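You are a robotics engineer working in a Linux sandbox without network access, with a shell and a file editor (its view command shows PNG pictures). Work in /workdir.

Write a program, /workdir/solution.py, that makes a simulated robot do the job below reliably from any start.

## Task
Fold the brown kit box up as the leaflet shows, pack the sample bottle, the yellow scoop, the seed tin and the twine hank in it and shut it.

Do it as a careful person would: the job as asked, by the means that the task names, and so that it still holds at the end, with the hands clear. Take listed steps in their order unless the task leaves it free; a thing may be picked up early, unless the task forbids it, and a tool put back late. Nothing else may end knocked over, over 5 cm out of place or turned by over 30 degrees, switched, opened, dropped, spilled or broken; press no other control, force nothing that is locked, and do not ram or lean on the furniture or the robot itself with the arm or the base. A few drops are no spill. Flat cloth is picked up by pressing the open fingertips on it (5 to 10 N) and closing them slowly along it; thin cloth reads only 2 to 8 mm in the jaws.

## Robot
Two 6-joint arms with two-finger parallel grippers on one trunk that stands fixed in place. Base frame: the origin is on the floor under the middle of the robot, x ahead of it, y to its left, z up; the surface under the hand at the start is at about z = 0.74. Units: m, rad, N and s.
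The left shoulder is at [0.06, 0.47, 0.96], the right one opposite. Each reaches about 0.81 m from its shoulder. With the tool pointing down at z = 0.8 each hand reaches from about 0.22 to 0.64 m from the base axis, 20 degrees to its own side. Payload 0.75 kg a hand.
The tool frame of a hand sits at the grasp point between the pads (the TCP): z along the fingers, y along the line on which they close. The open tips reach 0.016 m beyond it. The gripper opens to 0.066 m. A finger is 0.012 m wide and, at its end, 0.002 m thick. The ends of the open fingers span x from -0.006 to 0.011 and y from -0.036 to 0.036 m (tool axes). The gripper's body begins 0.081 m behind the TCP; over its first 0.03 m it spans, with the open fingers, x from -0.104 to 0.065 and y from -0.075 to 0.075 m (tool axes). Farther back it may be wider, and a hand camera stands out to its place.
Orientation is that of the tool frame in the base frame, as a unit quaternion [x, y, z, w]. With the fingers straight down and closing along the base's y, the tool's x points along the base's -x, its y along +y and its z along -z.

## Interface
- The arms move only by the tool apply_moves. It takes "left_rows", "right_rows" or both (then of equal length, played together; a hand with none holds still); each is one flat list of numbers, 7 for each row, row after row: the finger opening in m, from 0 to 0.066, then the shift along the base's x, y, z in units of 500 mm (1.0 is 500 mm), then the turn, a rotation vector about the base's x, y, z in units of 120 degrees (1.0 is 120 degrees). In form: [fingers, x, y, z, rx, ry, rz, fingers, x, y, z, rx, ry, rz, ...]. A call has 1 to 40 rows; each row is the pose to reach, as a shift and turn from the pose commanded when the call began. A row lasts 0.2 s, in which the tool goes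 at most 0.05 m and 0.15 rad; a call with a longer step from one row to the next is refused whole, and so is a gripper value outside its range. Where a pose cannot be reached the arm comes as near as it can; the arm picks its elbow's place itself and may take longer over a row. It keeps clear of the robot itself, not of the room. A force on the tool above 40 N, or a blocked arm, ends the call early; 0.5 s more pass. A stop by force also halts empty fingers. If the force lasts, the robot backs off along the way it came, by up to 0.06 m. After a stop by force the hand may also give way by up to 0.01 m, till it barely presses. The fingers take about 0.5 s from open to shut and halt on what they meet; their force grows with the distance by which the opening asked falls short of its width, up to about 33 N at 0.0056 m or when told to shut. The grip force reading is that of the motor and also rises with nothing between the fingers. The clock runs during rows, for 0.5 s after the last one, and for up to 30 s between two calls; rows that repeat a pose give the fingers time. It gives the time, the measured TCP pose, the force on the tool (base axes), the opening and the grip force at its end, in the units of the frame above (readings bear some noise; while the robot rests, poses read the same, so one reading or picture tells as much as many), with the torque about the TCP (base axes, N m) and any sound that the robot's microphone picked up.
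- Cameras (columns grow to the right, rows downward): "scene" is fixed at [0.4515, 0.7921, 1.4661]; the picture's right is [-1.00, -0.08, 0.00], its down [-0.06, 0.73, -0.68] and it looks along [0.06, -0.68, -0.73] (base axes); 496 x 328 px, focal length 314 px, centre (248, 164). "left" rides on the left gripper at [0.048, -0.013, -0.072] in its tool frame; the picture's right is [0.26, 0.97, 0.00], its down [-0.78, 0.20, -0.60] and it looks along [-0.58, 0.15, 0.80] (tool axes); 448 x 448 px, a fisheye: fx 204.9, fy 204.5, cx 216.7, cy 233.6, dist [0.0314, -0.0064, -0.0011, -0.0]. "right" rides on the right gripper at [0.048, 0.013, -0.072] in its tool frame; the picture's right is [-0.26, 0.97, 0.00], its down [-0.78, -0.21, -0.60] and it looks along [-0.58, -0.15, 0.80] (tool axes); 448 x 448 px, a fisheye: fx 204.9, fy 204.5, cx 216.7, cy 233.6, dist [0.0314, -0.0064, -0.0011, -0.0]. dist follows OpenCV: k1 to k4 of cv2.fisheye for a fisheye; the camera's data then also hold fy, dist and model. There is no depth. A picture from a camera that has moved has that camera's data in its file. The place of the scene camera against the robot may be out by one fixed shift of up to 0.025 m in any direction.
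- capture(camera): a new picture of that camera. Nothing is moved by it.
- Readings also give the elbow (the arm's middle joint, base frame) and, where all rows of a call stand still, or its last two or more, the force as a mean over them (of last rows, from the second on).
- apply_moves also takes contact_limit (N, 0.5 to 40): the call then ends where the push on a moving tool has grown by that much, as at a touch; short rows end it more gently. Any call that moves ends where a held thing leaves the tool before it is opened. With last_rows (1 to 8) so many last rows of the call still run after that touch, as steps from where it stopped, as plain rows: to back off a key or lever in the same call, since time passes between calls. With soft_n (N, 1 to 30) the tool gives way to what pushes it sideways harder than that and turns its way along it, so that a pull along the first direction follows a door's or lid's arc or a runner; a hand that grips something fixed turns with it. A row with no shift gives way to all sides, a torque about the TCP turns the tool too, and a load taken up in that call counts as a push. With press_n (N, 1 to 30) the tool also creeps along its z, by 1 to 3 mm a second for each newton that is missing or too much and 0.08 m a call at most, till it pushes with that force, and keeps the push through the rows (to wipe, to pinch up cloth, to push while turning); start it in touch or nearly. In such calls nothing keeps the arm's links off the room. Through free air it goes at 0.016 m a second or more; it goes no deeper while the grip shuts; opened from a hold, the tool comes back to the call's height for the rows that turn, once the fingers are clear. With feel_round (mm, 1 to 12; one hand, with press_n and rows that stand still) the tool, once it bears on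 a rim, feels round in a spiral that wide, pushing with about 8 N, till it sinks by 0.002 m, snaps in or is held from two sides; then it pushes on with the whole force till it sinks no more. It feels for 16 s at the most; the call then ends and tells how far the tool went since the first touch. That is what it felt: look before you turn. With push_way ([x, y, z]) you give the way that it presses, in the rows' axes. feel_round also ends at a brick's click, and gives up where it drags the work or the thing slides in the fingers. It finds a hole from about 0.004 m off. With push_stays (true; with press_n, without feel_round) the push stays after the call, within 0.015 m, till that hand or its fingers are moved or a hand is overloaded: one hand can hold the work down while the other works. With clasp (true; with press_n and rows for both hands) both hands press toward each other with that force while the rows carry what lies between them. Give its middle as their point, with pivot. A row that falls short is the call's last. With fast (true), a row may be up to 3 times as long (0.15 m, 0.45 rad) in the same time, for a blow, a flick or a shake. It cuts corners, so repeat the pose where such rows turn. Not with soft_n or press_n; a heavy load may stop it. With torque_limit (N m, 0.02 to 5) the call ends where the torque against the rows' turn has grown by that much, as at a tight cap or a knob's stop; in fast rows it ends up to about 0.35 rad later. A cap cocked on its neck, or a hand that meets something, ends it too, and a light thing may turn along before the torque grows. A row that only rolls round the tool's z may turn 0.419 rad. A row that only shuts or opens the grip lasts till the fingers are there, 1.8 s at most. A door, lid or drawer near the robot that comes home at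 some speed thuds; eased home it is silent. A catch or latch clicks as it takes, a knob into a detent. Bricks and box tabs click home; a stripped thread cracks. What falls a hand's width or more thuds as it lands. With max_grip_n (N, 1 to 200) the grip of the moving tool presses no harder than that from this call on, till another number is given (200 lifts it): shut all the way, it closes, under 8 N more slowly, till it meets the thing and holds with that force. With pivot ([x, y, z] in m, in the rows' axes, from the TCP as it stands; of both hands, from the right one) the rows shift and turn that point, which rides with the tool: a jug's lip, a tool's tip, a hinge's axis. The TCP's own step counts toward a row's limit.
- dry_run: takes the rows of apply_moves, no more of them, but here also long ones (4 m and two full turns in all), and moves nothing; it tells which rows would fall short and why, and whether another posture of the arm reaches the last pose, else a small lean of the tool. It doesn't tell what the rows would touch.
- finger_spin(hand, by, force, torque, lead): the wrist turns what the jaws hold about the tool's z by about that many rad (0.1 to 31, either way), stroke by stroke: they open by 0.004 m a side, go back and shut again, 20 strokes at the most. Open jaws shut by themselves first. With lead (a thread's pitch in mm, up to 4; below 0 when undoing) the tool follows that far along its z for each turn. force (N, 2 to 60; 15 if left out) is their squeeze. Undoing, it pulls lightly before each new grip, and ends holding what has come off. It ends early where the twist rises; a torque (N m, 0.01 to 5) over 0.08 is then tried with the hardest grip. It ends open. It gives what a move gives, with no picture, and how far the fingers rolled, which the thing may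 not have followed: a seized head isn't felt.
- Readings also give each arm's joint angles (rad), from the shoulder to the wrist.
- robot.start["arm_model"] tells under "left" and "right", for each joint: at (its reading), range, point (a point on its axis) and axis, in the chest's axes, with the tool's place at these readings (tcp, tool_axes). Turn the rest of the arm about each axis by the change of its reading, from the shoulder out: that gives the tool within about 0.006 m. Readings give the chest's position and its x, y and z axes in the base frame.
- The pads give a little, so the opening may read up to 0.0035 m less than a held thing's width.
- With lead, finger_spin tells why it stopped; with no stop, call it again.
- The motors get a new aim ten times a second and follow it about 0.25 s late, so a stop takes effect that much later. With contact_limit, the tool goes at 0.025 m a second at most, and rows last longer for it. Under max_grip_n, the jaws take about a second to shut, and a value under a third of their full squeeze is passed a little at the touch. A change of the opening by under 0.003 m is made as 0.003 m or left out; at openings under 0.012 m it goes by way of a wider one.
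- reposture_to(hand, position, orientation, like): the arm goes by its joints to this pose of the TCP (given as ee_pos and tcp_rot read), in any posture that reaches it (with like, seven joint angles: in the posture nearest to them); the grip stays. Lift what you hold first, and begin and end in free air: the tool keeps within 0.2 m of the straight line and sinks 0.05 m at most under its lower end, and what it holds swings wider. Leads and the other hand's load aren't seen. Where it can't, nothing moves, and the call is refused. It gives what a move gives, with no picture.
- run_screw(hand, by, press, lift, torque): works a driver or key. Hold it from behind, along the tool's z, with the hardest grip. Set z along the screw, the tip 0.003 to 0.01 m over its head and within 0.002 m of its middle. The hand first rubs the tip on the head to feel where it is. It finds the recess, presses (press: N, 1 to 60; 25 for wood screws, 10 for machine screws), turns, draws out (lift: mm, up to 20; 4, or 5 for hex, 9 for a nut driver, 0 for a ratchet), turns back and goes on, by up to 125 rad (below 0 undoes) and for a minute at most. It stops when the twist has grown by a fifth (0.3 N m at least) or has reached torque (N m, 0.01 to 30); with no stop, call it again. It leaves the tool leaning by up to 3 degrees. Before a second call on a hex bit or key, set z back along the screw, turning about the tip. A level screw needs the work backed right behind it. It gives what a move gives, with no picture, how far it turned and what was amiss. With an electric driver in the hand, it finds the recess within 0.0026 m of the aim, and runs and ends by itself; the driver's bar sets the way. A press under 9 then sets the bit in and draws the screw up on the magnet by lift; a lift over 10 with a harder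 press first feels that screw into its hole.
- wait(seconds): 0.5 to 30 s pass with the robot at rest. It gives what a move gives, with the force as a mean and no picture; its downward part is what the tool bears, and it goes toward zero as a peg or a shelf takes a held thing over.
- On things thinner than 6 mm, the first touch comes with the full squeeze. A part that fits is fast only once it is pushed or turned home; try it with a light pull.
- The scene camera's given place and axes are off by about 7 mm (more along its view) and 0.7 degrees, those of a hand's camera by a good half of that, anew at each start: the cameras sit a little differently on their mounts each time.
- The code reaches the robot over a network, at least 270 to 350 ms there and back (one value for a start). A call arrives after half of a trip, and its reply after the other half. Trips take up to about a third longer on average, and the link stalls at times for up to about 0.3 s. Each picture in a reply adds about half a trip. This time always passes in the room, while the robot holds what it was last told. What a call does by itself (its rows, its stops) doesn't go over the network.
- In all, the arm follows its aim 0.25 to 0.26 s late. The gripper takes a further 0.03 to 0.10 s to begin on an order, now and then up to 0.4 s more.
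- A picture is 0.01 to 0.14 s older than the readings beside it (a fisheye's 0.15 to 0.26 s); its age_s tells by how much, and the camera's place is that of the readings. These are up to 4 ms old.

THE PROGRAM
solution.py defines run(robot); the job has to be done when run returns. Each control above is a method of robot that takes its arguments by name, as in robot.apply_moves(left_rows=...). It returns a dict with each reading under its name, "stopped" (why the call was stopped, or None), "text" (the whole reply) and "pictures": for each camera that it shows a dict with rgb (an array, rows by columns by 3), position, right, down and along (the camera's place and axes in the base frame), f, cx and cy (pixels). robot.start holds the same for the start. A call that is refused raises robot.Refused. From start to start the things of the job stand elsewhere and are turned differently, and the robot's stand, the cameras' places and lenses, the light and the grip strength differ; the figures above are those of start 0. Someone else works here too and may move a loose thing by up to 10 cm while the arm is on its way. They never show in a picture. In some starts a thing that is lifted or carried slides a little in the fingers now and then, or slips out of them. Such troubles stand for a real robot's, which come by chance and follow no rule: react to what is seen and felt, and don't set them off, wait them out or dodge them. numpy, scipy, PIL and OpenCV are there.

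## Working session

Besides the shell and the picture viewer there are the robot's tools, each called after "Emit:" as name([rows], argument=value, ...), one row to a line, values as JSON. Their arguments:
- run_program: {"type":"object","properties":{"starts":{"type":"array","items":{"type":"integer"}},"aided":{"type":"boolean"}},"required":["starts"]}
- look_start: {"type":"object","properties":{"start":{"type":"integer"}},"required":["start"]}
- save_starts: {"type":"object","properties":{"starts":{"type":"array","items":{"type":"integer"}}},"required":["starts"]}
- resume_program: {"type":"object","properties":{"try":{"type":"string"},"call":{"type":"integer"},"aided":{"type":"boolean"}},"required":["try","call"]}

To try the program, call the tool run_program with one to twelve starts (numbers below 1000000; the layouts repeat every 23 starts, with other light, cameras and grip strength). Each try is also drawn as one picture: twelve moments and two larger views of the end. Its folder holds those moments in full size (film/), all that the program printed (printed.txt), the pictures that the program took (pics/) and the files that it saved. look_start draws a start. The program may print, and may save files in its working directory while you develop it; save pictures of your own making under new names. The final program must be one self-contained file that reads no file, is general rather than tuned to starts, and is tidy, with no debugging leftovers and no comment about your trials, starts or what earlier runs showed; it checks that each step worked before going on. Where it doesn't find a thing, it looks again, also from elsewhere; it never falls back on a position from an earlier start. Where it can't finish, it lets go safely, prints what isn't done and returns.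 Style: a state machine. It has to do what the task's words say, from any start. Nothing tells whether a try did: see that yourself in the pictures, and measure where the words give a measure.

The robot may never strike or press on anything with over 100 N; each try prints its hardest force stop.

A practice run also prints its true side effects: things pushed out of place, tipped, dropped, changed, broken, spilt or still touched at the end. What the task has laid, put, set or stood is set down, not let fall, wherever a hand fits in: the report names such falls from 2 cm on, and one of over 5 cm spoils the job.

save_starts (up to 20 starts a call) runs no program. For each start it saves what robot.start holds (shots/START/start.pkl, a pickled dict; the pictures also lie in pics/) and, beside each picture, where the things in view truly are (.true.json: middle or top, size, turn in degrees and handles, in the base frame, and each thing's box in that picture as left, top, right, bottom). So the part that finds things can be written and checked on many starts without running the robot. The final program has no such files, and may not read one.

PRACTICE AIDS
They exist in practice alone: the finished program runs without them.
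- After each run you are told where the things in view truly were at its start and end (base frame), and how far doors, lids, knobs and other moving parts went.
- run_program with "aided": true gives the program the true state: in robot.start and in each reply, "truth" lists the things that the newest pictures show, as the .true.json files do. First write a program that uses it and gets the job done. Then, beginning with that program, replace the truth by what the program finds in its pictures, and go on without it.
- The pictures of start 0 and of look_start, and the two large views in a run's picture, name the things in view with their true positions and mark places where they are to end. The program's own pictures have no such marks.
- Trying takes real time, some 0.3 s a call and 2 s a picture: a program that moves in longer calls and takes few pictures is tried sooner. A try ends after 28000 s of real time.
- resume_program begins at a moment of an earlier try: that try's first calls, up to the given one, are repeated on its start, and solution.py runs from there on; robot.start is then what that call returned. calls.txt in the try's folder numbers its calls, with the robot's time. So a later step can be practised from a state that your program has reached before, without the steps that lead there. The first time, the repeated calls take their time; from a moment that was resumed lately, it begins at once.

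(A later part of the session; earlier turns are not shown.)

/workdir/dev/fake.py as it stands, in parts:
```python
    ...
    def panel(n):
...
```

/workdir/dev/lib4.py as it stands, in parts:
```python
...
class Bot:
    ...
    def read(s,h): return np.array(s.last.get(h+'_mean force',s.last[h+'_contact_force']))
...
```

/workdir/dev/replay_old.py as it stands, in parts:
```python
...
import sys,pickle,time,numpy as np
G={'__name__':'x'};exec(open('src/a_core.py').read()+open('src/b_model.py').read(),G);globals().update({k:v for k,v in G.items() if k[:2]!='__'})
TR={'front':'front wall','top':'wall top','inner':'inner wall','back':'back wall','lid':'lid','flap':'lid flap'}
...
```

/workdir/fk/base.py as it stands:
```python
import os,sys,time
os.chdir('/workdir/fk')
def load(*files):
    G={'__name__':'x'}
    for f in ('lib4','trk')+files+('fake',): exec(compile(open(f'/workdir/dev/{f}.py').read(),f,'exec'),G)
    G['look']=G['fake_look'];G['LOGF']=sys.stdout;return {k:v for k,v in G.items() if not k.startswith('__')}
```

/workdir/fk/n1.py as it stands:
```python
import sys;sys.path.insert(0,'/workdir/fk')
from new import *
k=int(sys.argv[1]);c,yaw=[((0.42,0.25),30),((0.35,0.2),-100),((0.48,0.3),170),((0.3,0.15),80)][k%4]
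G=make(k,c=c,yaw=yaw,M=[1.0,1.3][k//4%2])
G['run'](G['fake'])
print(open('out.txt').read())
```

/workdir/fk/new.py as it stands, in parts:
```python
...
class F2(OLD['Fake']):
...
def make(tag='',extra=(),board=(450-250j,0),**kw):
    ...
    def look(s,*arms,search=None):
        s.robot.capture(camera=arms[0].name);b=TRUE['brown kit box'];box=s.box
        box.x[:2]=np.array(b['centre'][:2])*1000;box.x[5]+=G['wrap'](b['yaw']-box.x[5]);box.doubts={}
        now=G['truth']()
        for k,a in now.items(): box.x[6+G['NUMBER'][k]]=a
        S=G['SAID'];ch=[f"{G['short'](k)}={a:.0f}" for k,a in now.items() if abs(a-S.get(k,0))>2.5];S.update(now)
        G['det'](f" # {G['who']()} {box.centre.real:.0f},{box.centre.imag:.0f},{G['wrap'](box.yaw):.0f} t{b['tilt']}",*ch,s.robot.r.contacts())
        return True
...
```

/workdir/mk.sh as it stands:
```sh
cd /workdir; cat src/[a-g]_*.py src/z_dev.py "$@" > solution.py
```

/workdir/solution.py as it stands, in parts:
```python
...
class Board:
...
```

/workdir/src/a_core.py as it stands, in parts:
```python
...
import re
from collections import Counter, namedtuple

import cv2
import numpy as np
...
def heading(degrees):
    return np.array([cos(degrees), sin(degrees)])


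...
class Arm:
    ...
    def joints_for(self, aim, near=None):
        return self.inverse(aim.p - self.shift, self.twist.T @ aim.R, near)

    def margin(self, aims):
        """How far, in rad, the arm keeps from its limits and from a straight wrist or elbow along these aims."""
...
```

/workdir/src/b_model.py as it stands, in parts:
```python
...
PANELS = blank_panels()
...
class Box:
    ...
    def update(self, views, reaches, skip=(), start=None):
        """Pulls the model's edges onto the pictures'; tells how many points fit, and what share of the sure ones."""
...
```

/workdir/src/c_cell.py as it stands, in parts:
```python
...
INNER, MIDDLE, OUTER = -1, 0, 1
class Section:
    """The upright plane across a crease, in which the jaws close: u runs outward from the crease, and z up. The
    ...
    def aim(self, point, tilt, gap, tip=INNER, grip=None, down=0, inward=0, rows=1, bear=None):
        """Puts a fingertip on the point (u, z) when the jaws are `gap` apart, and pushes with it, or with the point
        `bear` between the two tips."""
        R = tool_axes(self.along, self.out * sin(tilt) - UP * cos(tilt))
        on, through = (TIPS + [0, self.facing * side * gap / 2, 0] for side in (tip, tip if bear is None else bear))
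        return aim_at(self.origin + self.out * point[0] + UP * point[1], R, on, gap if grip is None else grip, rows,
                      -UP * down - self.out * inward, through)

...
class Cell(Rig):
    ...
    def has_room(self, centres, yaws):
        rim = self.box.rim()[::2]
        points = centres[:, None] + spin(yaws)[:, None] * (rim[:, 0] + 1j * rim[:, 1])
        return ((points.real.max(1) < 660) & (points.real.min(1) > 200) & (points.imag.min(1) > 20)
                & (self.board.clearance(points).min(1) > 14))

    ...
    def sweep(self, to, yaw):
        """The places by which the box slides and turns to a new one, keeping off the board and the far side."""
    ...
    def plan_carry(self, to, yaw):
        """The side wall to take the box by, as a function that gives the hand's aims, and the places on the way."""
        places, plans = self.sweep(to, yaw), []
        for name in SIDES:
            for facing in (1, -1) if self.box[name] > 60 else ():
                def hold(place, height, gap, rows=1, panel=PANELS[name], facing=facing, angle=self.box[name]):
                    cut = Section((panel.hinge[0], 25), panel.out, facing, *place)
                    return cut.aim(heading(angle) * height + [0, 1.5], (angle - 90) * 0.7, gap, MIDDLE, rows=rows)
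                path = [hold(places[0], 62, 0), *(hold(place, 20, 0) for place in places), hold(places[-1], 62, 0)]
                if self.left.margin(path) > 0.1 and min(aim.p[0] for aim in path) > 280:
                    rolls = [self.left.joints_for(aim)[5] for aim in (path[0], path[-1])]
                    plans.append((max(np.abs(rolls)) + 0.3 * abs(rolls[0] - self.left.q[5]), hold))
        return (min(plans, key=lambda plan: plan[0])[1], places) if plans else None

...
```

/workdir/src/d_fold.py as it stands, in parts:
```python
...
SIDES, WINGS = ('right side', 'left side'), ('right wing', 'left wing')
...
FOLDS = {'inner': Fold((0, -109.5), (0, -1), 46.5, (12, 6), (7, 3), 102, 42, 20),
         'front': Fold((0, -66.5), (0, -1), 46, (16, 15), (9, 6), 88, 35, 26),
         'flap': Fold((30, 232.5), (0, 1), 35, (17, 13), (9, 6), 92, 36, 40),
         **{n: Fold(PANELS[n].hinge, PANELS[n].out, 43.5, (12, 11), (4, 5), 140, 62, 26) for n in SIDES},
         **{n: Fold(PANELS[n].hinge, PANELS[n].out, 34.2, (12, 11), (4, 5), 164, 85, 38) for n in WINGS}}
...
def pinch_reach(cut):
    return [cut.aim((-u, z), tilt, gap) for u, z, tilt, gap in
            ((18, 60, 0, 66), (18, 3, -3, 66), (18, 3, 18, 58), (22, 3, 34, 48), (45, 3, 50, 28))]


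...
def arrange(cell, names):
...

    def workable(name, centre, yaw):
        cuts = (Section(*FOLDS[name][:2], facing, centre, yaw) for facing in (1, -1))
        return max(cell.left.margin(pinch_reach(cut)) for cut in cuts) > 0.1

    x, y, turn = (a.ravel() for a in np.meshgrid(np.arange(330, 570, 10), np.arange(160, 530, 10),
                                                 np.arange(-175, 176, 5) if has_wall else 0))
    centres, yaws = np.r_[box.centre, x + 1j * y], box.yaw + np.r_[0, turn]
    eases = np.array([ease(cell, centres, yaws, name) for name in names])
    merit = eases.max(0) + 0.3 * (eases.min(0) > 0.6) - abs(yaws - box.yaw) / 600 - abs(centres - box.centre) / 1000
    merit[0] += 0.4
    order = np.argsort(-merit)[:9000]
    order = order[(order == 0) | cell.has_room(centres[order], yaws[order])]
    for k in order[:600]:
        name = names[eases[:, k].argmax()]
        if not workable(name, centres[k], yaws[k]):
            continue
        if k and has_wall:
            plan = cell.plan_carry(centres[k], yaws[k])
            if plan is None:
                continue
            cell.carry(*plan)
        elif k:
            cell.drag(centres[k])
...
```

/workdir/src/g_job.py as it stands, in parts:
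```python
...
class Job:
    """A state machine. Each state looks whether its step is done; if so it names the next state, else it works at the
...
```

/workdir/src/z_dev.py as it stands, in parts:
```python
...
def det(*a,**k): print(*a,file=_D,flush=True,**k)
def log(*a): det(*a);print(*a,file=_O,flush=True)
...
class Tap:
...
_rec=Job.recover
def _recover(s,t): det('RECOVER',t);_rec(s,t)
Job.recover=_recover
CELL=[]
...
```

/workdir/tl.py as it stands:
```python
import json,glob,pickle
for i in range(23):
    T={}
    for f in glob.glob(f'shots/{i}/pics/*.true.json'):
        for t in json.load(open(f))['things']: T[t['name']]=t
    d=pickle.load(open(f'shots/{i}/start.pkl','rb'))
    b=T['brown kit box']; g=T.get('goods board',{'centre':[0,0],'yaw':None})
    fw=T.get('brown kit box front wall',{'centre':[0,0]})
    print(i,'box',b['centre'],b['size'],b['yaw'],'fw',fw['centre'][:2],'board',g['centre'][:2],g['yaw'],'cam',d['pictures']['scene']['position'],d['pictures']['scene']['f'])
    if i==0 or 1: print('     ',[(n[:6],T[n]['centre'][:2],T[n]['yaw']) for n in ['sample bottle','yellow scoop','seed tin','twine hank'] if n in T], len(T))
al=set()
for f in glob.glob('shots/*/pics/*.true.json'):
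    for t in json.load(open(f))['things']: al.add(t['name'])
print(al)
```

```bash
cd /workdir && python - <<'EOF'
import re
p='src/d_fold.py';s=open(p).read()
s=s.replace("""    order = np.argsort(-merit)[:9000]
    order = order[(order == 0) | cell.has_room(centres[order], yaws[order])]
    for k in order[:600]:
""","""    order = np.argsort(-merit)[:12000]
    order = order[(order == 0) | cell.has_room(centres[order], yaws[order])]
    for k in [*order[:150], *order[150:6000:15], 0]:
""")
open(p,'w').write(s)
p='src/z_dev.py';s=open(p).read()
s=s.replace("def _recover(s,t): det('RECOVER',t);_rec(s,t)","def _recover(s,t): log('RECOVER',str(t)[:50]);_rec(s,t)")
open(p,'w').write(s)
EOF
python fk/n1.py 6 2>&1 | cut -c1-100 | head -12; python tl.py | head -30; bash mk.sh
```

```text
Not done: could not fold both sides up, nor what follows it.
fold_up right side psi164 r347 c3 t4+38 rs=19 
drag  c28 t43+7 
fold_up right side psi164 r350 c33 t49+21 rs=28 
drag  c47 t70+7 
fold_up right side psi163 r353 c52 t77+20 rs=65 
RECOVER no place where the fold can be reached
survey  c66 t99+4 
RECOVER no place where the fold can be reached
survey  c69 t105+2 
RECOVER no place where the fold can be reached
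survey  c72 t109+2 
0 box [0.47, 0.252, 0.741] [0.203, 0.133, 0.003] -11.0 fw [0.453, 0.166] board [0.528, -0.068] -90.0 cam [0.4515 0.7921 1.4661] 313.8
      [('sample', [0.573, -0.021], -90.0), ('yellow', [0.574, -0.127], -90.0), ('seed t', [0.488, -0.013], -90.0), ('twine ', [0.489, -0.123], -90.0)] 16
1 box [0.434, 0.327, 0.741] [0.203, 0.133, 0.003] 26.0 fw [0.473, 0.248] board [0.442, -0.103] -125.0 cam [0.1587 0.8548 1.4788] 321.2
      [('sample', [0.506, -0.09], -125.0), ('yellow', [0.445, -0.178], -125.0), ('seed t', [0.441, -0.035], -125.0), ('twine ', [0.378, -0.125], -125.0)] 16
2 box [0.433, 0.102, 0.741] [0.203, 0.133, 0.003] 13.0 fw [0.453, 0.016] board [0.482, -0.242] -177.0 cam [0.1896 0.4954 1.5921] 307.9
      [('sample', [0.531, -0.285], -177.0), ('yellow', [0.424, -0.291], -177.0), ('seed t', [0.534, -0.199], -177.0), ('twine ', [0.425, -0.206], -177.0)] 16
3 box [0.421, 0.289, 0.741] [0.203, 0.133, 0.003] -76.0 fw [0.335, 0.267] board [0, 0] None cam [ 0.1961 -0.5116  1.8651] 450.6
      [('sample', [0.431, -0.017], 16.0), ('yellow', [0.534, 0.012], 16.0), ('seed t', [0.446, -0.101], 16.0), ('twine ', [0.552, -0.071], 16.0)] 16
4 box [0.412, 0.322, 0.741] [0.203, 0.133, 0.003] -33.0 fw [0.364, 0.248] board [0.424, -0.048] 13.0 cam [-0.1209  1.4464  1.8813] 450.6
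      [('sample', [0.368, -0.015], 13.0), ('yellow', [0.472, 0.009], 13.0), ('seed t', [0.379, -0.1], 13.0), ('twine ', [0.486, -0.075], 13.0)] 16
5 box [0.387, 0.262, 0.741] [0.203, 0.133, 0.003] -141.0 fw [0.331, 0.33] board [0.48, -0.152] -7.0 cam [0.0305 1.0845 1.5149] 450.6
      [('sample', [0.439, -0.102], -7.0), ('yellow', [0.545, -0.114], -7.0), ('seed t', [0.421, -0.185], -7.0), ('twine ', [0.53, -0.198], -7.0)] 16
6 box [0.433, 0.147, 0.741] [0.203, 0.133, 0.003] 20.0 fw [0.462, 0.063] board [0.473, -0.235] 86.0 cam [0.2317 0.6051 1.5646] 311.6
      [('sample', [0.425, -0.279], 86.0), ('yellow', [0.432, -0.173], 86.0), ('seed t', [0.51, -0.293], 86.0), ('twine ', [0.517, -0.183], 86.0)] 16
7 box [0.306, 0.214, 0.741] [0.203, 0.133, 0.003] 30.0 fw [0.351, 0.138] board [0.429, -0.209] -177.0 cam [-0.1673 -1.0152  2.05  ] 450.6
      [('sample', [0.478, -0.252], -177.0), ('yellow', [0.371, -0.257], -177.0), ('seed t', [0.482, -0.166], -177.0), ('twine ', [0.372, -0.172], -177.0)] 16
8 box [0.485, 0.174, 0.741] [0.203, 0.133, 0.003] -22.0 fw [0.452, 0.092] board [0.498, -0.241] -115.0 cam [0.4046 0.7953 1.3361] 321.5
      [('sample', [0.558, -0.217], -115.0), ('yellow', [0.514, -0.314], -115.0), ('seed t', [0.484, -0.174], -115.0), ('twine ', [0.438, -0.274], -115.0)] 16
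9 box [0.445, 0.305, 0.741] [0.203, 0.133, 0.003] -176.0 fw [0.439, 0.393] board [0.342, -0.134] -109.0 cam [0.1023 0.7949 1.3726] 415.9
      [('sample', [0.399, -0.105], -109.0), ('yellow', [0.364, -0.206], -109.0), ('seed t', [0.322, -0.069], -109.0), ('twine ', [0.286, -0.173], -109.0)] 16
10 box [0.365, 0.327, 0.741] [0.203, 0.133, 0.003] 30.0 fw [0, 0] board [0.403, 0.033] -1.0 cam [0.2677 1.2577 1.6523] 450.6
      [('sample', [0.358, 0.079], -1.0), ('yellow', [0.464, 0.076], -1.0), ('seed t', [0.347, -0.006], -1.0), ('twine ', [0.457, -0.008], -1.0)] 16
11 box [0.338, 0.261, 0.741] [0.203, 0.133, 0.003] -27.0 fw [0.298, 0.183] board [0, 0] None cam [ 0.3526 -0.6284  1.3637] 440.0
      [('sample', [0.522, -0.063], -167.0), ('yellow', [0.418, -0.087], -167.0), ('seed t', [0.511, 0.021], -167.0), ('twine ', [0.404, -0.003], -167.0)] 16
12 box [0.392, 0.114, 0.741] [0.203, 0.133, 0.003] -32.0 fw [0.345, 0.039] board [0.385, -0.218] 111.0 cam [ 0.2947 -0.735   1.8916] 450.6
      [('sample', [0.359, -0.277], 111.0), ('yellow', [0.321, -0.177], 111.0), ('seed t', [0.442, -0.255], 111.0), ('twine ', [0.403, -0.152], 111.0)] 16
13 box [0.407, 0.313, 0.741] [0.203, 0.133, 0.003] 143.0 fw [0, 0] board [0.527, -0.023] -5.0 cam [0.1128 0.7459 1.3666] 355.8
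      [('sample', [0.485, 0.026], -5.0), ('yellow', [0.591, 0.017], -5.0), ('seed t', [0.469, -0.058], -5.0), ('twine ', [0.578, -0.067], -5.0)] 16
14 box [0.325, 0.322, 0.741] [0.203, 0.133, 0.003] -42.0 fw [0.266, 0.257] board [0.399, -0.064] -4.0 cam [-0.031  -0.2356  1.5907] 422.9
      [('sample', [0.356, -0.016], -4.0), ('yellow', [0.463, -0.023], -4.0), ('seed t', [0.342, -0.1], -4.0), ('twine ', [0.451, -0.108], -4.0)] 16
```

```bash
cd /workdir && cat > fk/n2.py <<'EOF'
import sys;sys.path.insert(0,'/workdir/fk')
from new import *
G=make('x',c=(0.498,0.293),yaw=171,sets={'sideR':63});globals().update(G)
job=Job(Tap(fake));cell=job.cell;CELL.append(cell);cell.board=Board(450-250j,0);cell.look(cell.left);box=cell.box
print(box.centre,box.yaw,box['right side'])
for facing in(1,-1):
    cut=Section(*FOLDS['right side'][:2],facing,box.centre,box.yaw)
    for a in pinch_reach(cut): print(cell.left.joints_for(a).round(2))
    print(cell.left.margin(pinch_reach(cut)))
print(cell.has_room(np.array([box.centre]),np.array([box.yaw])))
for t in(-20,-40,-60,20,40,60): print(t,cell.plan_carry(box.centre,box.yaw+t) is not None)
EOF
python fk/n2.py
```

```text
(497.9999990717884+293.0000002865772j) 171.00000027430372 63.0
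[ 0.4  0.3  2.  -0.   0.8  1.9]
[ 0.5  0.4  2.1 -0.   0.5  1.9]
[0.4 0.6 1.8 0.1 1.1 1.8]
[0.4 0.8 1.4 0.1 1.5 1.7]
[0.3 1.2 0.9 0.1 2.  1.8]
0.05542609495687123
[ 0.5  0.3  2.  -0.   0.8 -1.3]
[ 0.5  0.4  2.1 -0.   0.5 -1.2]
[ 0.4  0.6  1.8  0.1  1.1 -1.4]
[ 0.4  0.8  1.4  0.1  1.5 -1.4]
[ 0.3  1.2  0.8  0.2  2.  -1.4]
0.04689702316101907
[False]
-20 False
-40 False
-60 False
20 False
40 False
60 False
```

```bash
cd /workdir && python - <<'EOF'
p='src/c_cell.py';s=open(p).read()
old=s[s.index("        places, plans = self.sweep(to, yaw), []"):s.index("        return (min(plans")]
new='''        places, plans = self.sweep(to, yaw), []
        for name, facing, lean in product(SIDES, (1, -1), (0.7, 0.2)):
            def hold(place, height, gap, rows=1, panel=PANELS[name], facing=facing, angle=self.box[name], lean=lean):
                cut = Section((panel.hinge[0], 25), panel.out, facing, *place)
                return cut.aim(heading(angle) * height + [0, 1.5], (angle - 90) * lean, gap, MIDDLE, rows=rows)
            if self.box[name] > 60:
                path = [hold(places[0], 62, 0), *(hold(place, 20, 0) for place in places), hold(places[-1], 62, 0)]
                if min(aim.p[0] for aim in path) > 280 and self.left.margin(path) > 0.08:
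                    rolls = [self.left.joints_for(aim)[5] for aim in (path[0], path[-1])]
                    plans.append((max(np.abs(rolls)) + 0.3 * abs(rolls[0] - self.left.q[5]) - lean, hold))
'''
s=s.replace(old,new);open(p,'w').write(s)
p='src/a_core.py';s=open(p).read()
s=s.replace("from collections import Counter, namedtuple\n","from collections import Counter, namedtuple\nfrom itertools import product\n");open(p,'w').write(s)
p='src/d_fold.py';s=open(p).read()
s=s.replace("""    def workable(name, centre, yaw):
        cuts = (Section(*FOLDS[name][:2], facing, centre, yaw) for facing in (1, -1))
        return max(cell.left.margin(pinch_reach(cut)) for cut in cuts) > 0.1
""","""    def margin(name, centre, yaw):
        cuts = (Section(*FOLDS[name][:2], facing, centre, yaw) for facing in (1, -1))
        return max(cell.left.margin(pinch_reach(cut)) for cut in cuts)
""").replace("if not workable(name, centres[k], yaws[k]):","if margin(name, centres[k], yaws[k]) < (0.14 if k else 0.06):")
s=s.replace("    merit[0] += 0.4\n","    merit[0] += 0.4 if has_wall or max(box[side] for side in SIDES) < 8 else 1\n")
open(p,'w').write(s)
EOF
python fk/n1.py 6 2>&1 | cut -c1-100 | head -12; bash mk.sh
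```

```text
   STOP base-fearR:107 base-bearR:115 front-fearR:9 back-bearR:8 sideR-Lf-1:31 [array([-15.,  14.,  
   STOP base-fearR:110 base-bearR:117 front-fearR:8 back-bearR:6 sideR-Lf-1:31 [array([-14.,  14.,  
   STOP base-fearR:110 base-bearR:117 front-fearR:8 back-bearR:5 sideR-Lf-1:31 [array([-14.,  14.,  
   STOP base-fearR:117 base-bearR:124 front-fearR:8 back-bearR:5 sideR-Lf-1:32 [array([-16.,  16.,  
   STOP base-fearR:112 base-bearR:118 front-fearR:8 back-bearR:4 sideR-Lf-1:31 [array([-14.,  15.,  
   STOP base-fearR:112 base-bearR:118 front-fearR:7 back-bearR:4 sideR-Lf-1:31 [array([-14.,  15.,  
   STOP base-fearR:112 base-bearR:118 front-fearR:7 back-bearR:4 sideR-Lf-1:31 [array([-15.,  15.,  
   STOP base-fearR:113 base-bearR:119 front-fearR:7 back-bearR:4 sideR-Lf-1:31 [array([-15.,  15.,  
Not done: could not fold both sides up, nor what follows it.
fold_up right side psi164 r347 c3 t4+38 rs=19 
fold_up right side psi165 r358 c28 t43+20 rs=25 
drag  c42 t63+7 
```

Emit:
run_program(starts=[0,3,9,13,2,17], aided=true)

```text
start 0: the program ran to its end; ended at 408 s after 217 calls; force stops 0; side effects: none; picture: runs/067_start0/film.png
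truly, at the start (base frame, m): brown kit box middle [0.47, 0.252, 0.741], turned -11.0 degrees; sample bottle middle [0.573, -0.021, 0.759], turned -90.0 degrees; brown kit box inside top [0.47, 0.254, 0.743], turned -11.0 degrees; yellow scoop middle [0.574, -0.127, 0.759], turned -90.0 degrees; seed tin middle [0.488, -0.013, 0.759], turned -90.0 degrees; twine hank middle [0.489, -0.123, 0.759], turned -90.0 degrees; brown kit box left front ear middle [0.332, 0.187, 0.741], turned to -0.0 degrees (shut 90.0, open 0.0); brown kit box left side middle [0.349, 0.276, 0.741], turned to 0.0 degrees (shut 90.0, open 0.0); brown kit box wall top middle [0.448, 0.141, 0.741], turned to -0.0 degrees (shut 90.0, open 0.0); brown kit box inner wall middle [0.444, 0.117, 0.741], turned to -0.0 degrees (shut 90.0, open 0.0); brown kit box front wall middle [0.453, 0.166, 0.741], turned to -0.0 degrees (shut 90.0, open 0.0); goods board middle [0.528, -0.068, 0.748], turned -90.0 degrees; brown kit box left back ear middle [0.366, 0.362, 0.741], turned to 0.0 degrees (shut 90.0, open 0.0); brown kit box back wall middle [0.487, 0.339, 0.741], turned to -0.0 degrees (shut 90.0, open 0.0); brown kit box right front ear middle [0.574, 0.14, 0.741], turned to -0.0 degrees (shut 90.0, open 0.0); brown kit box right side middle [0.591, 0.229, 0.741], turned to 0.0 degrees (shut 90.0, open 0.0)
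truly, at the end (base frame, m): brown kit box middle [0.488, 0.187, 0.742], turned 79.0 degrees; sample bottle middle [0.573, -0.021, 0.759], turned -90.0 degrees; brown kit box inside top [0.487, 0.187, 0.743], turned 79.0 degrees; yellow scoop middle [0.574, -0.127, 0.759], turned -90.0 degrees; seed tin middle [0.488, -0.013, 0.759], turned -90.0 degrees; twine hank middle [0.489, -0.123, 0.759], turned -90.0 degrees; brown kit box right lid wing middle [0.339, 0.331, 0.742], turned to 0.1 degrees (shut 90.0, open 0.0); brown kit box right back ear middle [0.425, 0.319, 0.756], turned to 0.9 degrees (shut 90.0, open 0.0); brown kit box lid middle [0.32, 0.22, 0.742], turned to -0.0 degrees (shut 90.0, open 0.0); brown kit box lid flap middle [0.243, 0.235, 0.741], turned to -0.0 degrees (shut 90.0, open 0.0); brown kit box back wall middle [0.402, 0.204, 0.742], turned to 0.0 degrees (shut 90.0, open 0.0); brown kit box right side middle [0.511, 0.303, 0.755], turned to 39.9 degrees (shut 90.0, open 0.0); brown kit box left back ear middle [0.381, 0.097, 0.761], turned to 0.0 degrees (shut 90.0, open 0.0); brown kit box left lid wing middle [0.296, 0.109, 0.742], turned to 0.6 degrees (shut 90.0, open 0.0); brown kit box left side middle [0.467, 0.08, 0.762], turned to 69.0 degrees (shut 90.0, open 0.0); brown kit box right front ear middle [0.6, 0.285, 0.755], turned to 0.1 degrees (shut 90.0, open 0.0)
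truly, parts that move: brown kit box left front ear turns from 90 (shut) to 0 (open) degrees: -0 at the start, -0 to -0 on the way, 0 at the end; brown kit box left side turns from 90 (shut) to 0 (open) degrees: 0 at the start, 0 to 127 on the way, 69 at the end; brown kit box wall top turns from 90 (shut) to 0 (open) degrees: -0 at the start, -0 to -0 on the way, -0 at the end; brown kit box inner wall turns from 90 (shut) to 0 (open) degrees: -0 at the start, -0 to -0 on the way, -0 at the end; brown kit box front wall turns from 90 (shut) to 0 (open) degrees: -0 at the start, -0 to 0.2 on the way, 0.1 at the end; brown kit box left back ear turns from 90 (shut) to 0 (open) degrees: 0 at the start, 0 to 0 on the way, 0 at the end; brown kit box back wall turns from 90 (shut) to 0 (open) degrees: -0 at the start, -0 to -0 on the way, 0 at the end; brown kit box right front ear turns from 90 (shut) to 0 (open) degrees: -0 at the start, -0 to 0.1 on the way, 0.1 at the end
Not done: could not fold both sides up, nor what follows it.

start 3: the program ran to its end; ended at 7 s after 4 calls; force stops 0; side effects: none; picture: runs/067_start3/film.png
truly, at the start (base frame, m): brown kit box middle [0.421, 0.289, 0.741], turned -76.0 degrees; sample bottle middle [0.431, -0.017, 0.759], turned 16.0 degrees; brown kit box inside top [0.423, 0.29, 0.743], turned -76.0 degrees; yellow scoop middle [0.534, 0.012, 0.759], turned 16.0 degrees; seed tin middle [0.446, -0.101, 0.759], turned 16.0 degrees; twine hank middle [0.552, -0.071, 0.759], turned 16.0 degrees; brown kit box front wall middle [0.335, 0.267, 0.741], turned to -0.0 degrees (shut 90.0, open 0.0); brown kit box wall top middle [0.311, 0.261, 0.741], turned to -0.0 degrees (shut 90.0, open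 0.0); brown kit box inner wall middle [0.288, 0.255, 0.741], turned to -0.0 degrees (shut 90.0, open 0.0); brown kit box right front ear middle [0.364, 0.148, 0.741], turned to 0.0 degrees (shut 90.0, open 0.0); brown kit box right side middle [0.452, 0.17, 0.741], turned to 0.0 degrees (shut 90.0, open 0.0); brown kit box back wall middle [0.506, 0.311, 0.741], turned to -0.0 degrees (shut 90.0, open 0.0); brown kit box left front ear middle [0.303, 0.386, 0.741], turned to -0.0 degrees (shut 90.0, open 0.0); brown kit box left side middle [0.39, 0.409, 0.741], turned to 0.0 degrees (shut 90.0, open 0.0); brown kit box right back ear middle [0.536, 0.192, 0.741], turned to 0.0 degrees (shut 90.0, open 0.0); brown kit box left back ear middle [0.475, 0.43, 0.741], turned to 0.0 degrees (shut 90.0, open 0.0)
truly, at the end (base frame, m): brown kit box middle [0.421, 0.289, 0.741], turned -76.0 degrees; sample bottle middle [0.431, -0.017, 0.759], turned 16.0 degrees; brown kit box inside top [0.423, 0.29, 0.743], turned -76.0 degrees; yellow scoop middle [0.534, 0.012, 0.759], turned 16.0 degrees; seed tin middle [0.446, -0.101, 0.759], turned 16.0 degrees; twine hank middle [0.552, -0.071, 0.759], turned 16.0 degrees; brown kit box front wall middle [0.335, 0.267, 0.741], turned to -0.0 degrees (shut 90.0, open 0.0); brown kit box wall top middle [0.311, 0.261, 0.741], turned to -0.0 degrees (shut 90.0, open 0.0); brown kit box right side middle [0.452, 0.17, 0.741], turned to 0.0 degrees (shut 90.0, open 0.0); brown kit box inner wall middle [0.288, 0.255, 0.741], turned to -0.0 degrees (shut 90.0, open 0.0); brown kit box right front ear middle [0.364, 0.148, 0.741], turned to 0.0 degrees (shut 90.0, open 0.0); brown kit box back wall middle [0.506, 0.311, 0.741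], turned to -0.0 degrees (shut 90.0, open 0.0); brown kit box left side middle [0.39, 0.409, 0.741], turned to 0.0 degrees (shut 90.0, open 0.0); brown kit box right back ear middle [0.536, 0.192, 0.741], turned to 0.0 degrees (shut 90.0, open 0.0); brown kit box left front ear middle [0.303, 0.386, 0.741], turned to -0.0 degrees (shut 90.0, open 0.0); brown kit box left back ear middle [0.475, 0.43, 0.741], turned to 0.0 degrees (shut 90.0, open 0.0)
truly, parts that move: brown kit box front wall turns from 90 (shut) to 0 (open) degrees: -0 at the start, -0 to -0 on the way, -0 at the end; brown kit box wall top turns from 90 (shut) to 0 (open) degrees: -0 at the start, -0 to -0 on the way, -0 at the end; brown kit box inner wall turns from 90 (shut) to 0 (open) degrees: -0 at the start, -0 to -0 on the way, -0 at the end; brown kit box right front ear turns from 90 (shut) to 0 (open) degrees: 0 at the start, 0 to 0 on the way, 0 at the end; brown kit box right side turns from 90 (shut) to 0 (open) degrees: 0 at the start, 0 to 0 on the way, 0 at the end; brown kit box back wall turns from 90 (shut) to 0 (open) degrees: -0 at the start, -0 to -0 on the way, -0 at the end; brown kit box left front ear turns from 90 (shut) to 0 (open) degrees: -0 at the start, -0 to -0 on the way, -0 at the end; brown kit box left side turns from 90 (shut) to 0 (open) degrees: 0 at the start, 0 to 0 on the way, 0 at the end

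start 9: the program ran to its end; ended at 1140 s after 568 calls; force stops 14, the hardest at 55 N; side effects: none; picture: runs/067_start9/film.png
truly, at the start (base frame, m): brown kit box middle [0.445, 0.305, 0.741], turned -176.0 degrees; sample bottle middle [0.399, -0.105, 0.759], turned -109.0 degrees; brown kit box inside top [0.445, 0.303, 0.743], turned -176.0 degrees; yellow scoop middle [0.364, -0.206, 0.759], turned -109.0 degrees; seed tin middle [0.322, -0.069, 0.759], turned -109.0 degrees; twine hank middle [0.286, -0.173, 0.759], turned -109.0 degrees; brown kit box right side middle [0.322, 0.296, 0.741], turned to 0.0 degrees (shut 90.0, open 0.0); goods board middle [0.342, -0.134, 0.748], turned -109.0 degrees; brown kit box back wall middle [0.452, 0.217, 0.741], turned to -0.0 degrees (shut 90.0, open 0.0); brown kit box right back ear middle [0.329, 0.208, 0.741], turned to 0.0 degrees (shut 90.0, open 0.0); brown kit box front wall middle [0.439, 0.393, 0.741], turned to -0.0 degrees (shut 90.0, open 0.0); brown kit box right front ear middle [0.316, 0.386, 0.741], turned to -0.0 degrees (shut 90.0, open 0.0); brown kit box wall top middle [0.437, 0.418, 0.741], turned to -0.0 degrees (shut 90.0, open 0.0); brown kit box inner wall middle [0.435, 0.442, 0.741], turned to -0.0 degrees (shut 90.0, open 0.0); brown kit box lid middle [0.458, 0.134, 0.741], turned to -0.0 degrees (shut 90.0, open 0.0); brown kit box left side middle [0.568, 0.313, 0.741], turned to 0.0 degrees (shut 90.0, open 0.0)
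truly, at the end (base frame, m): brown kit box middle [0.48, 0.331, 0.742], turned 148.0 degrees; sample bottle middle [0.399, -0.105, 0.759], turned -109.0 degrees; brown kit box inside top [0.48, 0.33, 0.743], turned 148.0 degrees; yellow scoop middle [0.364, -0.206, 0.759], turned -109.0 degrees; seed tin middle [0.322, -0.069, 0.759], turned -109.0 degrees; twine hank middle [0.286, -0.173, 0.759], turned -109.0 degrees; brown kit box right back ear middle [0.343, 0.314, 0.762], turned to -8.1 degrees (shut 90.0, open 0.0); brown kit box right side middle [0.393, 0.386, 0.763], turned to 84.6 degrees (shut 90.0, open 0.0); brown kit box right lid wing middle [0.292, 0.244, 0.742], turned to 0.0 degrees (shut 90.0, open 0.0); brown kit box back wall middle [0.433, 0.257, 0.742], turned to -0.0 degrees (shut 90.0, open 0.0); brown kit box right front ear middle [0.45, 0.427, 0.765], turned to 86.5 degrees (shut 90.0, open 0.0); brown kit box lid middle [0.389, 0.186, 0.742], turned to 0.0 degrees (shut 90.0, open 0.0); brown kit box inner wall middle [0.523, 0.399, 0.803], turned to 8.8 degrees (shut 90.0, open 0.0); goods board middle [0.342, -0.134, 0.748], turned -109.0 degrees; brown kit box wall top middle [0.528, 0.408, 0.78], turned to 50.9 degrees (shut 90.0, open 0.0); brown kit box front wall middle [0.522, 0.398, 0.759], turned to 55.1 degrees (shut 90.0, open 0.0)
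truly, parts that move: brown kit box right side turns from 90 (shut) to 0 (open) degrees: 0 at the start, 0 to 146.1 on the way, 84.6 at the end; brown kit box back wall turns from 90 (shut) to 0 (open) degrees: -0 at the start, -1.2 to 3 on the way, -0 at the end; brown kit box right back ear turns from 90 (shut) to 0 (open) degrees: 0 at the start, -20.4 to 0.1 on the way, -8.1 at the end; brown kit box front wall turns from 90 (shut) to 0 (open) degrees: -0 at the start, -0 to 95.6 on the way, 55.1 at the end; brown kit box right front ear turns from 90 (shut) to 0 (open) degrees: -0 at the start, -20.1 to 161.6 on the way, 86.5 at the end; brown kit box wall top turns from 90 (shut) to 0 (open) degrees: -0 at the start, -0 to 90.7 on the way, 50.9 at the end; brown kit box inner wall turns from 90 (shut) to 0 (open) degrees: -0 at the start, -0 to 23.7 on the way, 8.8 at the end; brown kit box lid turns from 90 (shut) to 0 (open) degrees: -0 at the start, -0.7 to 3 on the way, 0 at the end
Not done: could not roll the inner wall over the ears till its tabs click, nor what follows it.

start 13: the program ran to its end; ended at 908 s after 446 calls; force stops 4, the hardest at 56 N; side effects: none; picture: runs/067_start13/film.png
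truly, at the start (base frame, m): brown kit box middle [0.407, 0.313, 0.741], turned 143.0 degrees; sample bottle middle [0.485, 0.026, 0.759], turned -5.0 degrees; brown kit box inside top [0.406, 0.311, 0.743], turned 143.0 degrees; yellow scoop middle [0.591, 0.017, 0.759], turned -5.0 degrees; seed tin middle [0.469, -0.058, 0.759], turned -5.0 degrees; twine hank middle [0.578, -0.067, 0.759], turned -5.0 degrees; brown kit box back wall middle [0.354, 0.242, 0.741], turned to -0.0 degrees (shut 90.0, open 0.0); brown kit box left lid wing middle [0.392, 0.106, 0.741], turned to 0.0 degrees (shut 90.0, open 0.0); goods board middle [0.527, -0.023, 0.748], turned -5.0 degrees; brown kit box lid middle [0.304, 0.176, 0.741], turned to -0.0 degrees (shut 90.0, open 0.0); brown kit box lid flap middle [0.256, 0.113, 0.741], turned to 0.0 degrees (shut 90.0, open 0.0); brown kit box left back ear middle [0.452, 0.169, 0.741], turned to 0.0 degrees (shut 90.0, open 0.0); brown kit box right back ear middle [0.256, 0.317, 0.741], turned to 0.0 degrees (shut 90.0, open 0.0); brown kit box right lid wing middle [0.212, 0.242, 0.741], turned to 0.0 degrees (shut 90.0, open 0.0); brown kit box left side middle [0.505, 0.239, 0.741], turned to 0.0 degrees (shut 90.0, open 0.0); brown kit box right side middle [0.308, 0.387, 0.741], turned to 0.0 degrees (shut 90.0, open 0.0)
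truly, at the end (base frame, m): brown kit box middle [0.431, 0.347, 0.742], turned 154.0 degrees; sample bottle middle [0.485, 0.008, 0.759], turned -1.0 degrees; brown kit box inside top [0.431, 0.346, 0.743], turned 154.0 degrees; yellow scoop middle [0.591, 0.006, 0.759], turned -1.0 degrees; seed tin middle [0.475, -0.076, 0.759], turned -1.0 degrees; brown kit box right back ear middle [0.301, 0.313, 0.764], turned to -1.0 degrees (shut 90.0, open 0.0); brown kit box right side middle [0.34, 0.392, 0.763], turned to 88.6 degrees (shut 90.0, open 0.0); brown kit box back wall middle [0.393, 0.268, 0.742], turned to -0.3 degrees (shut 90.0, open 0.0); brown kit box wall top middle [0.459, 0.404, 0.785], turned to 80.5 degrees (shut 90.0, open 0.0); brown kit box right lid wing middle [0.254, 0.24, 0.742], turned to 0.1 degrees (shut 90.0, open 0.0); brown kit box inner wall middle [0.458, 0.401, 0.765], turned to 98.5 degrees (shut 90.0, open 0.0); brown kit box lid middle [0.357, 0.193, 0.742], turned to -0.2 degrees (shut 90.0, open 0.0); brown kit box front wall middle [0.461, 0.407, 0.763], turned to 89.4 degrees (shut 90.0, open 0.0); brown kit box left back ear middle [0.485, 0.224, 0.764], turned to 0.2 degrees (shut 90.0, open 0.0); brown kit box left side middle [0.523, 0.303, 0.763], turned to 88.6 degrees (shut 90.0, open 0.0); brown kit box lid flap middle [0.322, 0.122, 0.741], turned to 0.2 degrees (shut 90.0, open 0.0)
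truly, parts that move: brown kit box back wall turns from 90 (shut) to 0 (open) degrees: -0 at the start, -0.5 to 2.7 on the way, -0.3 at the end; brown kit box left lid wing turns from 90 (shut) to 0 (open) degrees: 0 at the start, 0 to 0.1 on the way, 0.1 at the end; brown kit box lid turns from 90 (shut) to 0 (open) degrees: -0 at the start, -0.7 to 3.5 on the way, -0.2 at the end; brown kit box lid flap turns from 90 (shut) to 0 (open) degrees: 0 at the start, 0 to 2.4 on the way, 0.2 at the end; brown kit box left back ear turns from 90 (shut) to 0 (open) degrees: 0 at the start, 0 to 1.4 on the way, 0.2 at the end; brown kit box right back ear turns from 90 (shut) to 0 (open) degrees: 0 at the start, -2.3 to 0.1 on the way, -1 at the end; brown kit box right lid wing turns from 90 (shut) to 0 (open) degrees: 0 at the start, 0 to 0.1 on the way, 0.1 at the end; brown kit box left side turns from 90 (shut) to 0 (open) degrees: 0 at the start, 0 to 131.7 on the way, 88.6 at the end

start 2: the program ran to its end; ended at 697 s after 338 calls; force stops 4, the hardest at 46 N; side effects: none; picture: runs/067_start2/film.png
truly, at the start (base frame, m): brown kit box middle [0.433, 0.102, 0.741], turned 13.0 degrees; sample bottle middle [0.531, -0.285, 0.759], turned -177.0 degrees; brown kit box inside top [0.433, 0.104, 0.743], turned 13.0 degrees; yellow scoop middle [0.424, -0.291, 0.759], turned -177.0 degrees; seed tin middle [0.534, -0.199, 0.759], turned -177.0 degrees; twine hank middle [0.425, -0.206, 0.759], turned -177.0 degrees; goods board middle [0.482, -0.242, 0.748], turned -177.0 degrees; brown kit box left side middle [0.313, 0.074, 0.741], turned to 0.0 degrees (shut 90.0, open 0.0); brown kit box left front ear middle [0.333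, -0.014, 0.741], turned to -0.0 degrees (shut 90.0, open 0.0); brown kit box left back ear middle [0.294, 0.16, 0.741], turned to 0.0 degrees (shut 90.0, open 0.0); brown kit box front wall middle [0.453, 0.016, 0.741], turned to -0.0 degrees (shut 90.0, open 0.0); brown kit box wall top middle [0.458, -0.008, 0.741], turned to -0.0 degrees (shut 90.0, open 0.0); brown kit box inner wall middle [0.464, -0.032, 0.741], turned to -0.0 degrees (shut 90.0, open 0.0); brown kit box back wall middle [0.413, 0.188, 0.741], turned to -0.0 degrees (shut 90.0, open 0.0); brown kit box left lid wing middle [0.284, 0.246, 0.741], turned to 0.0 degrees (shut 90.0, open 0.0); red tray middle [0.664, -0.44, 0.752], turned -90.0 degrees
truly, at the end (base frame, m): brown kit box middle [0.452, 0.331, 0.742], turned 152.0 degrees; sample bottle middle [0.531, -0.285, 0.759], turned -177.0 degrees; brown kit box inside top [0.451, 0.329, 0.743], turned 152.0 degrees; yellow scoop middle [0.424, -0.291, 0.759], turned -177.0 degrees; seed tin middle [0.534, -0.199, 0.759], turned -177.0 degrees; twine hank middle [0.425, -0.206, 0.759], turned -177.0 degrees; brown kit box right back ear middle [0.319, 0.301, 0.763], turned to -4.3 degrees (shut 90.0, open 0.0); brown kit box right side middle [0.362, 0.378, 0.763], turned to 88.7 degrees (shut 90.0, open 0.0); brown kit box back wall middle [0.411, 0.252, 0.742], turned to -0.2 degrees (shut 90.0, open 0.0); brown kit box wall top middle [0.481, 0.387, 0.785], turned to 81.0 degrees (shut 90.0, open 0.0); brown kit box right lid wing middle [0.271, 0.229, 0.742], turned to 0.2 degrees (shut 90.0, open 0.0); brown kit box inner wall middle [0.48, 0.384, 0.765], turned to 98.0 degrees (shut 90.0, open 0.0); brown kit box front wall middle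 [0.483, 0.39, 0.763], turned to 89.4 degrees (shut 90.0, open 0.0); brown kit box lid middle [0.373, 0.179, 0.742], turned to -0.1 degrees (shut 90.0, open 0.0); goods board middle [0.482, -0.242, 0.748], turned -177.0 degrees; brown kit box left back ear middle [0.505, 0.204, 0.763], turned to -8.6 degrees (shut 90.0, open 0.0)
truly, parts that move: brown kit box left side turns from 90 (shut) to 0 (open) degrees: 0 at the start, 0 to 146.8 on the way, 88.7 at the end; brown kit box left front ear turns from 90 (shut) to 0 (open) degrees: -0 at the start, -26.6 to 161.2 on the way, 89.5 at the end; brown kit box left back ear turns from 90 (shut) to 0 (open) degrees: 0 at the start, -26.7 to 0 on the way, -8.6 at the end; brown kit box front wall turns from 90 (shut) to 0 (open) degrees: -0 at the start, -0.1 to 93.1 on the way, 89.4 at the end; brown kit box wall top turns from 90 (shut) to 0 (open) degrees: -0 at the start, -0 to 82.5 on the way, 81 at the end; brown kit box inner wall turns from 90 (shut) to 0 (open) degrees: -0 at the start, -0 to 123.2 on the way, 98 at the end; brown kit box back wall turns from 90 (shut) to 0 (open) degrees: -0 at the start, -2.3 to 3.9 on the way, -0.2 at the end; brown kit box left lid wing turns from 90 (shut) to 0 (open) degrees: 0 at the start, 0 to 0.5 on the way, 0.4 at the end

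start 17: the program ran to its end; ended at 7 s after 4 calls; force stops 0; side effects: none; picture: runs/067_start17/film.png
truly, at the start (base frame, m): brown kit box middle [0.467, 0.322, 0.741], turned 29.0 degrees; sample bottle middle [0.611, -0.046, 0.759], turned -109.0 degrees; brown kit box inside top [0.466, 0.323, 0.743], turned 29.0 degrees; yellow scoop middle [0.576, -0.147, 0.759], turned -109.0 degrees; seed tin middle [0.534, -0.011, 0.759], turned -109.0 degrees; twine hank middle [0.498, -0.115, 0.759], turned -109.0 degrees; brown kit box left front ear middle [0.403, 0.183, 0.741], turned to -0.0 degrees (shut 90.0, open 0.0); brown kit box left side middle [0.359, 0.262, 0.741], turned to 0.0 degrees (shut 90.0, open 0.0); brown kit box front wall middle [0.51, 0.245, 0.741], turned to -0.0 degrees (shut 90.0, open 0.0); brown kit box wall top middle [0.522, 0.223, 0.741], turned to -0.0 degrees (shut 90.0, open 0.0); brown kit box inner wall middle [0.534, 0.202, 0.741], turned to -0.0 degrees (shut 90.0, open 0.0); brown kit box left back ear middle [0.317, 0.338, 0.741], turned to 0.0 degrees (shut 90.0, open 0.0); brown kit box back wall middle [0.424, 0.399, 0.741], turned to -0.0 degrees (shut 90.0, open 0.0); brown kit box left lid wing middle [0.283, 0.418, 0.741], turned to 0.0 degrees (shut 90.0, open 0.0); brown kit box right front ear middle [0.618, 0.303, 0.741], turned to -0.0 degrees (shut 90.0, open 0.0); brown kit box right side middle [0.574, 0.382, 0.741], turned to 0.0 degrees (shut 90.0, open 0.0)
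truly, at the end (base frame, m): brown kit box middle [0.467, 0.322, 0.741], turned 29.0 degrees; brown kit box inside top [0.466, 0.323, 0.743], turned 29.0 degrees; yellow scoop middle [0.576, -0.147, 0.759], turned -109.0 degrees; seed tin middle [0.534, -0.011, 0.759], turned -109.0 degrees; brown kit box left side middle [0.359, 0.262, 0.741], turned to 0.0 degrees (shut 90.0, open 0.0); brown kit box left front ear middle [0.403, 0.183, 0.741], turned to -0.0 degrees (shut 90.0, open 0.0); brown kit box front wall middle [0.51, 0.245, 0.741], turned to -0.0 degrees (shut 90.0, open 0.0); brown kit box left back ear middle [0.317, 0.338, 0.741], turned to 0.0 degrees (shut 90.0, open 0.0); brown kit box wall top middle [0.522, 0.223, 0.741], turned to -0.0 degrees (shut 90.0, open 0.0); brown kit box back wall middle [0.424, 0.399, 0.741], turned to -0.0 degrees (shut 90.0, open 0.0); brown kit box inner wall middle [0.534, 0.202, 0.741], turned to -0.0 degrees (shut 90.0, open 0.0); brown kit box left lid wing middle [0.283, 0.418, 0.741], turned to 0.0 degrees (shut 90.0, open 0.0); brown kit box lid middle [0.383, 0.471, 0.741], turned to -0.0 degrees (shut 90.0, open 0.0); brown kit box right side middle [0.574, 0.382, 0.741], turned to 0.0 degrees (shut 90.0, open 0.0); brown kit box right front ear middle [0.618, 0.303, 0.741], turned to -0.0 degrees (shut 90.0, open 0.0); brown kit box right back ear middle [0.531, 0.458, 0.741], turned to 0.0 degrees (shut 90.0, open 0.0)
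truly, parts that move: brown kit box left front ear turns from 90 (shut) to 0 (open) degrees: -0 at the start, -0 to -0 on the way, -0 at the end; brown kit box left side turns from 90 (shut) to 0 (open) degrees: 0 at the start, 0 to 0 on the way, 0 at the end; brown kit box front wall turns from 90 (shut) to 0 (open) degrees: -0 at the start, -0 to -0 on the way, -0 at the end; brown kit box wall top turns from 90 (shut) to 0 (open) degrees: -0 at the start, -0 to -0 on the way, -0 at the end; brown kit box inner wall turns from 90 (shut) to 0 (open) degrees: -0 at the start, -0 to -0 on the way, -0 at the end; brown kit box left back ear turns from 90 (shut) to 0 (open) degrees: 0 at the start, 0 to 0 on the way, 0 at the end; brown kit box back wall turns from 90 (shut) to 0 (open) degrees: -0 at the start, -0 to -0 on the way, -0 at the end; brown kit box left lid wing turns from 90 (shut) to 0 (open) degrees: 0 at the start, 0 to 0 on the way, 0 at the end
```

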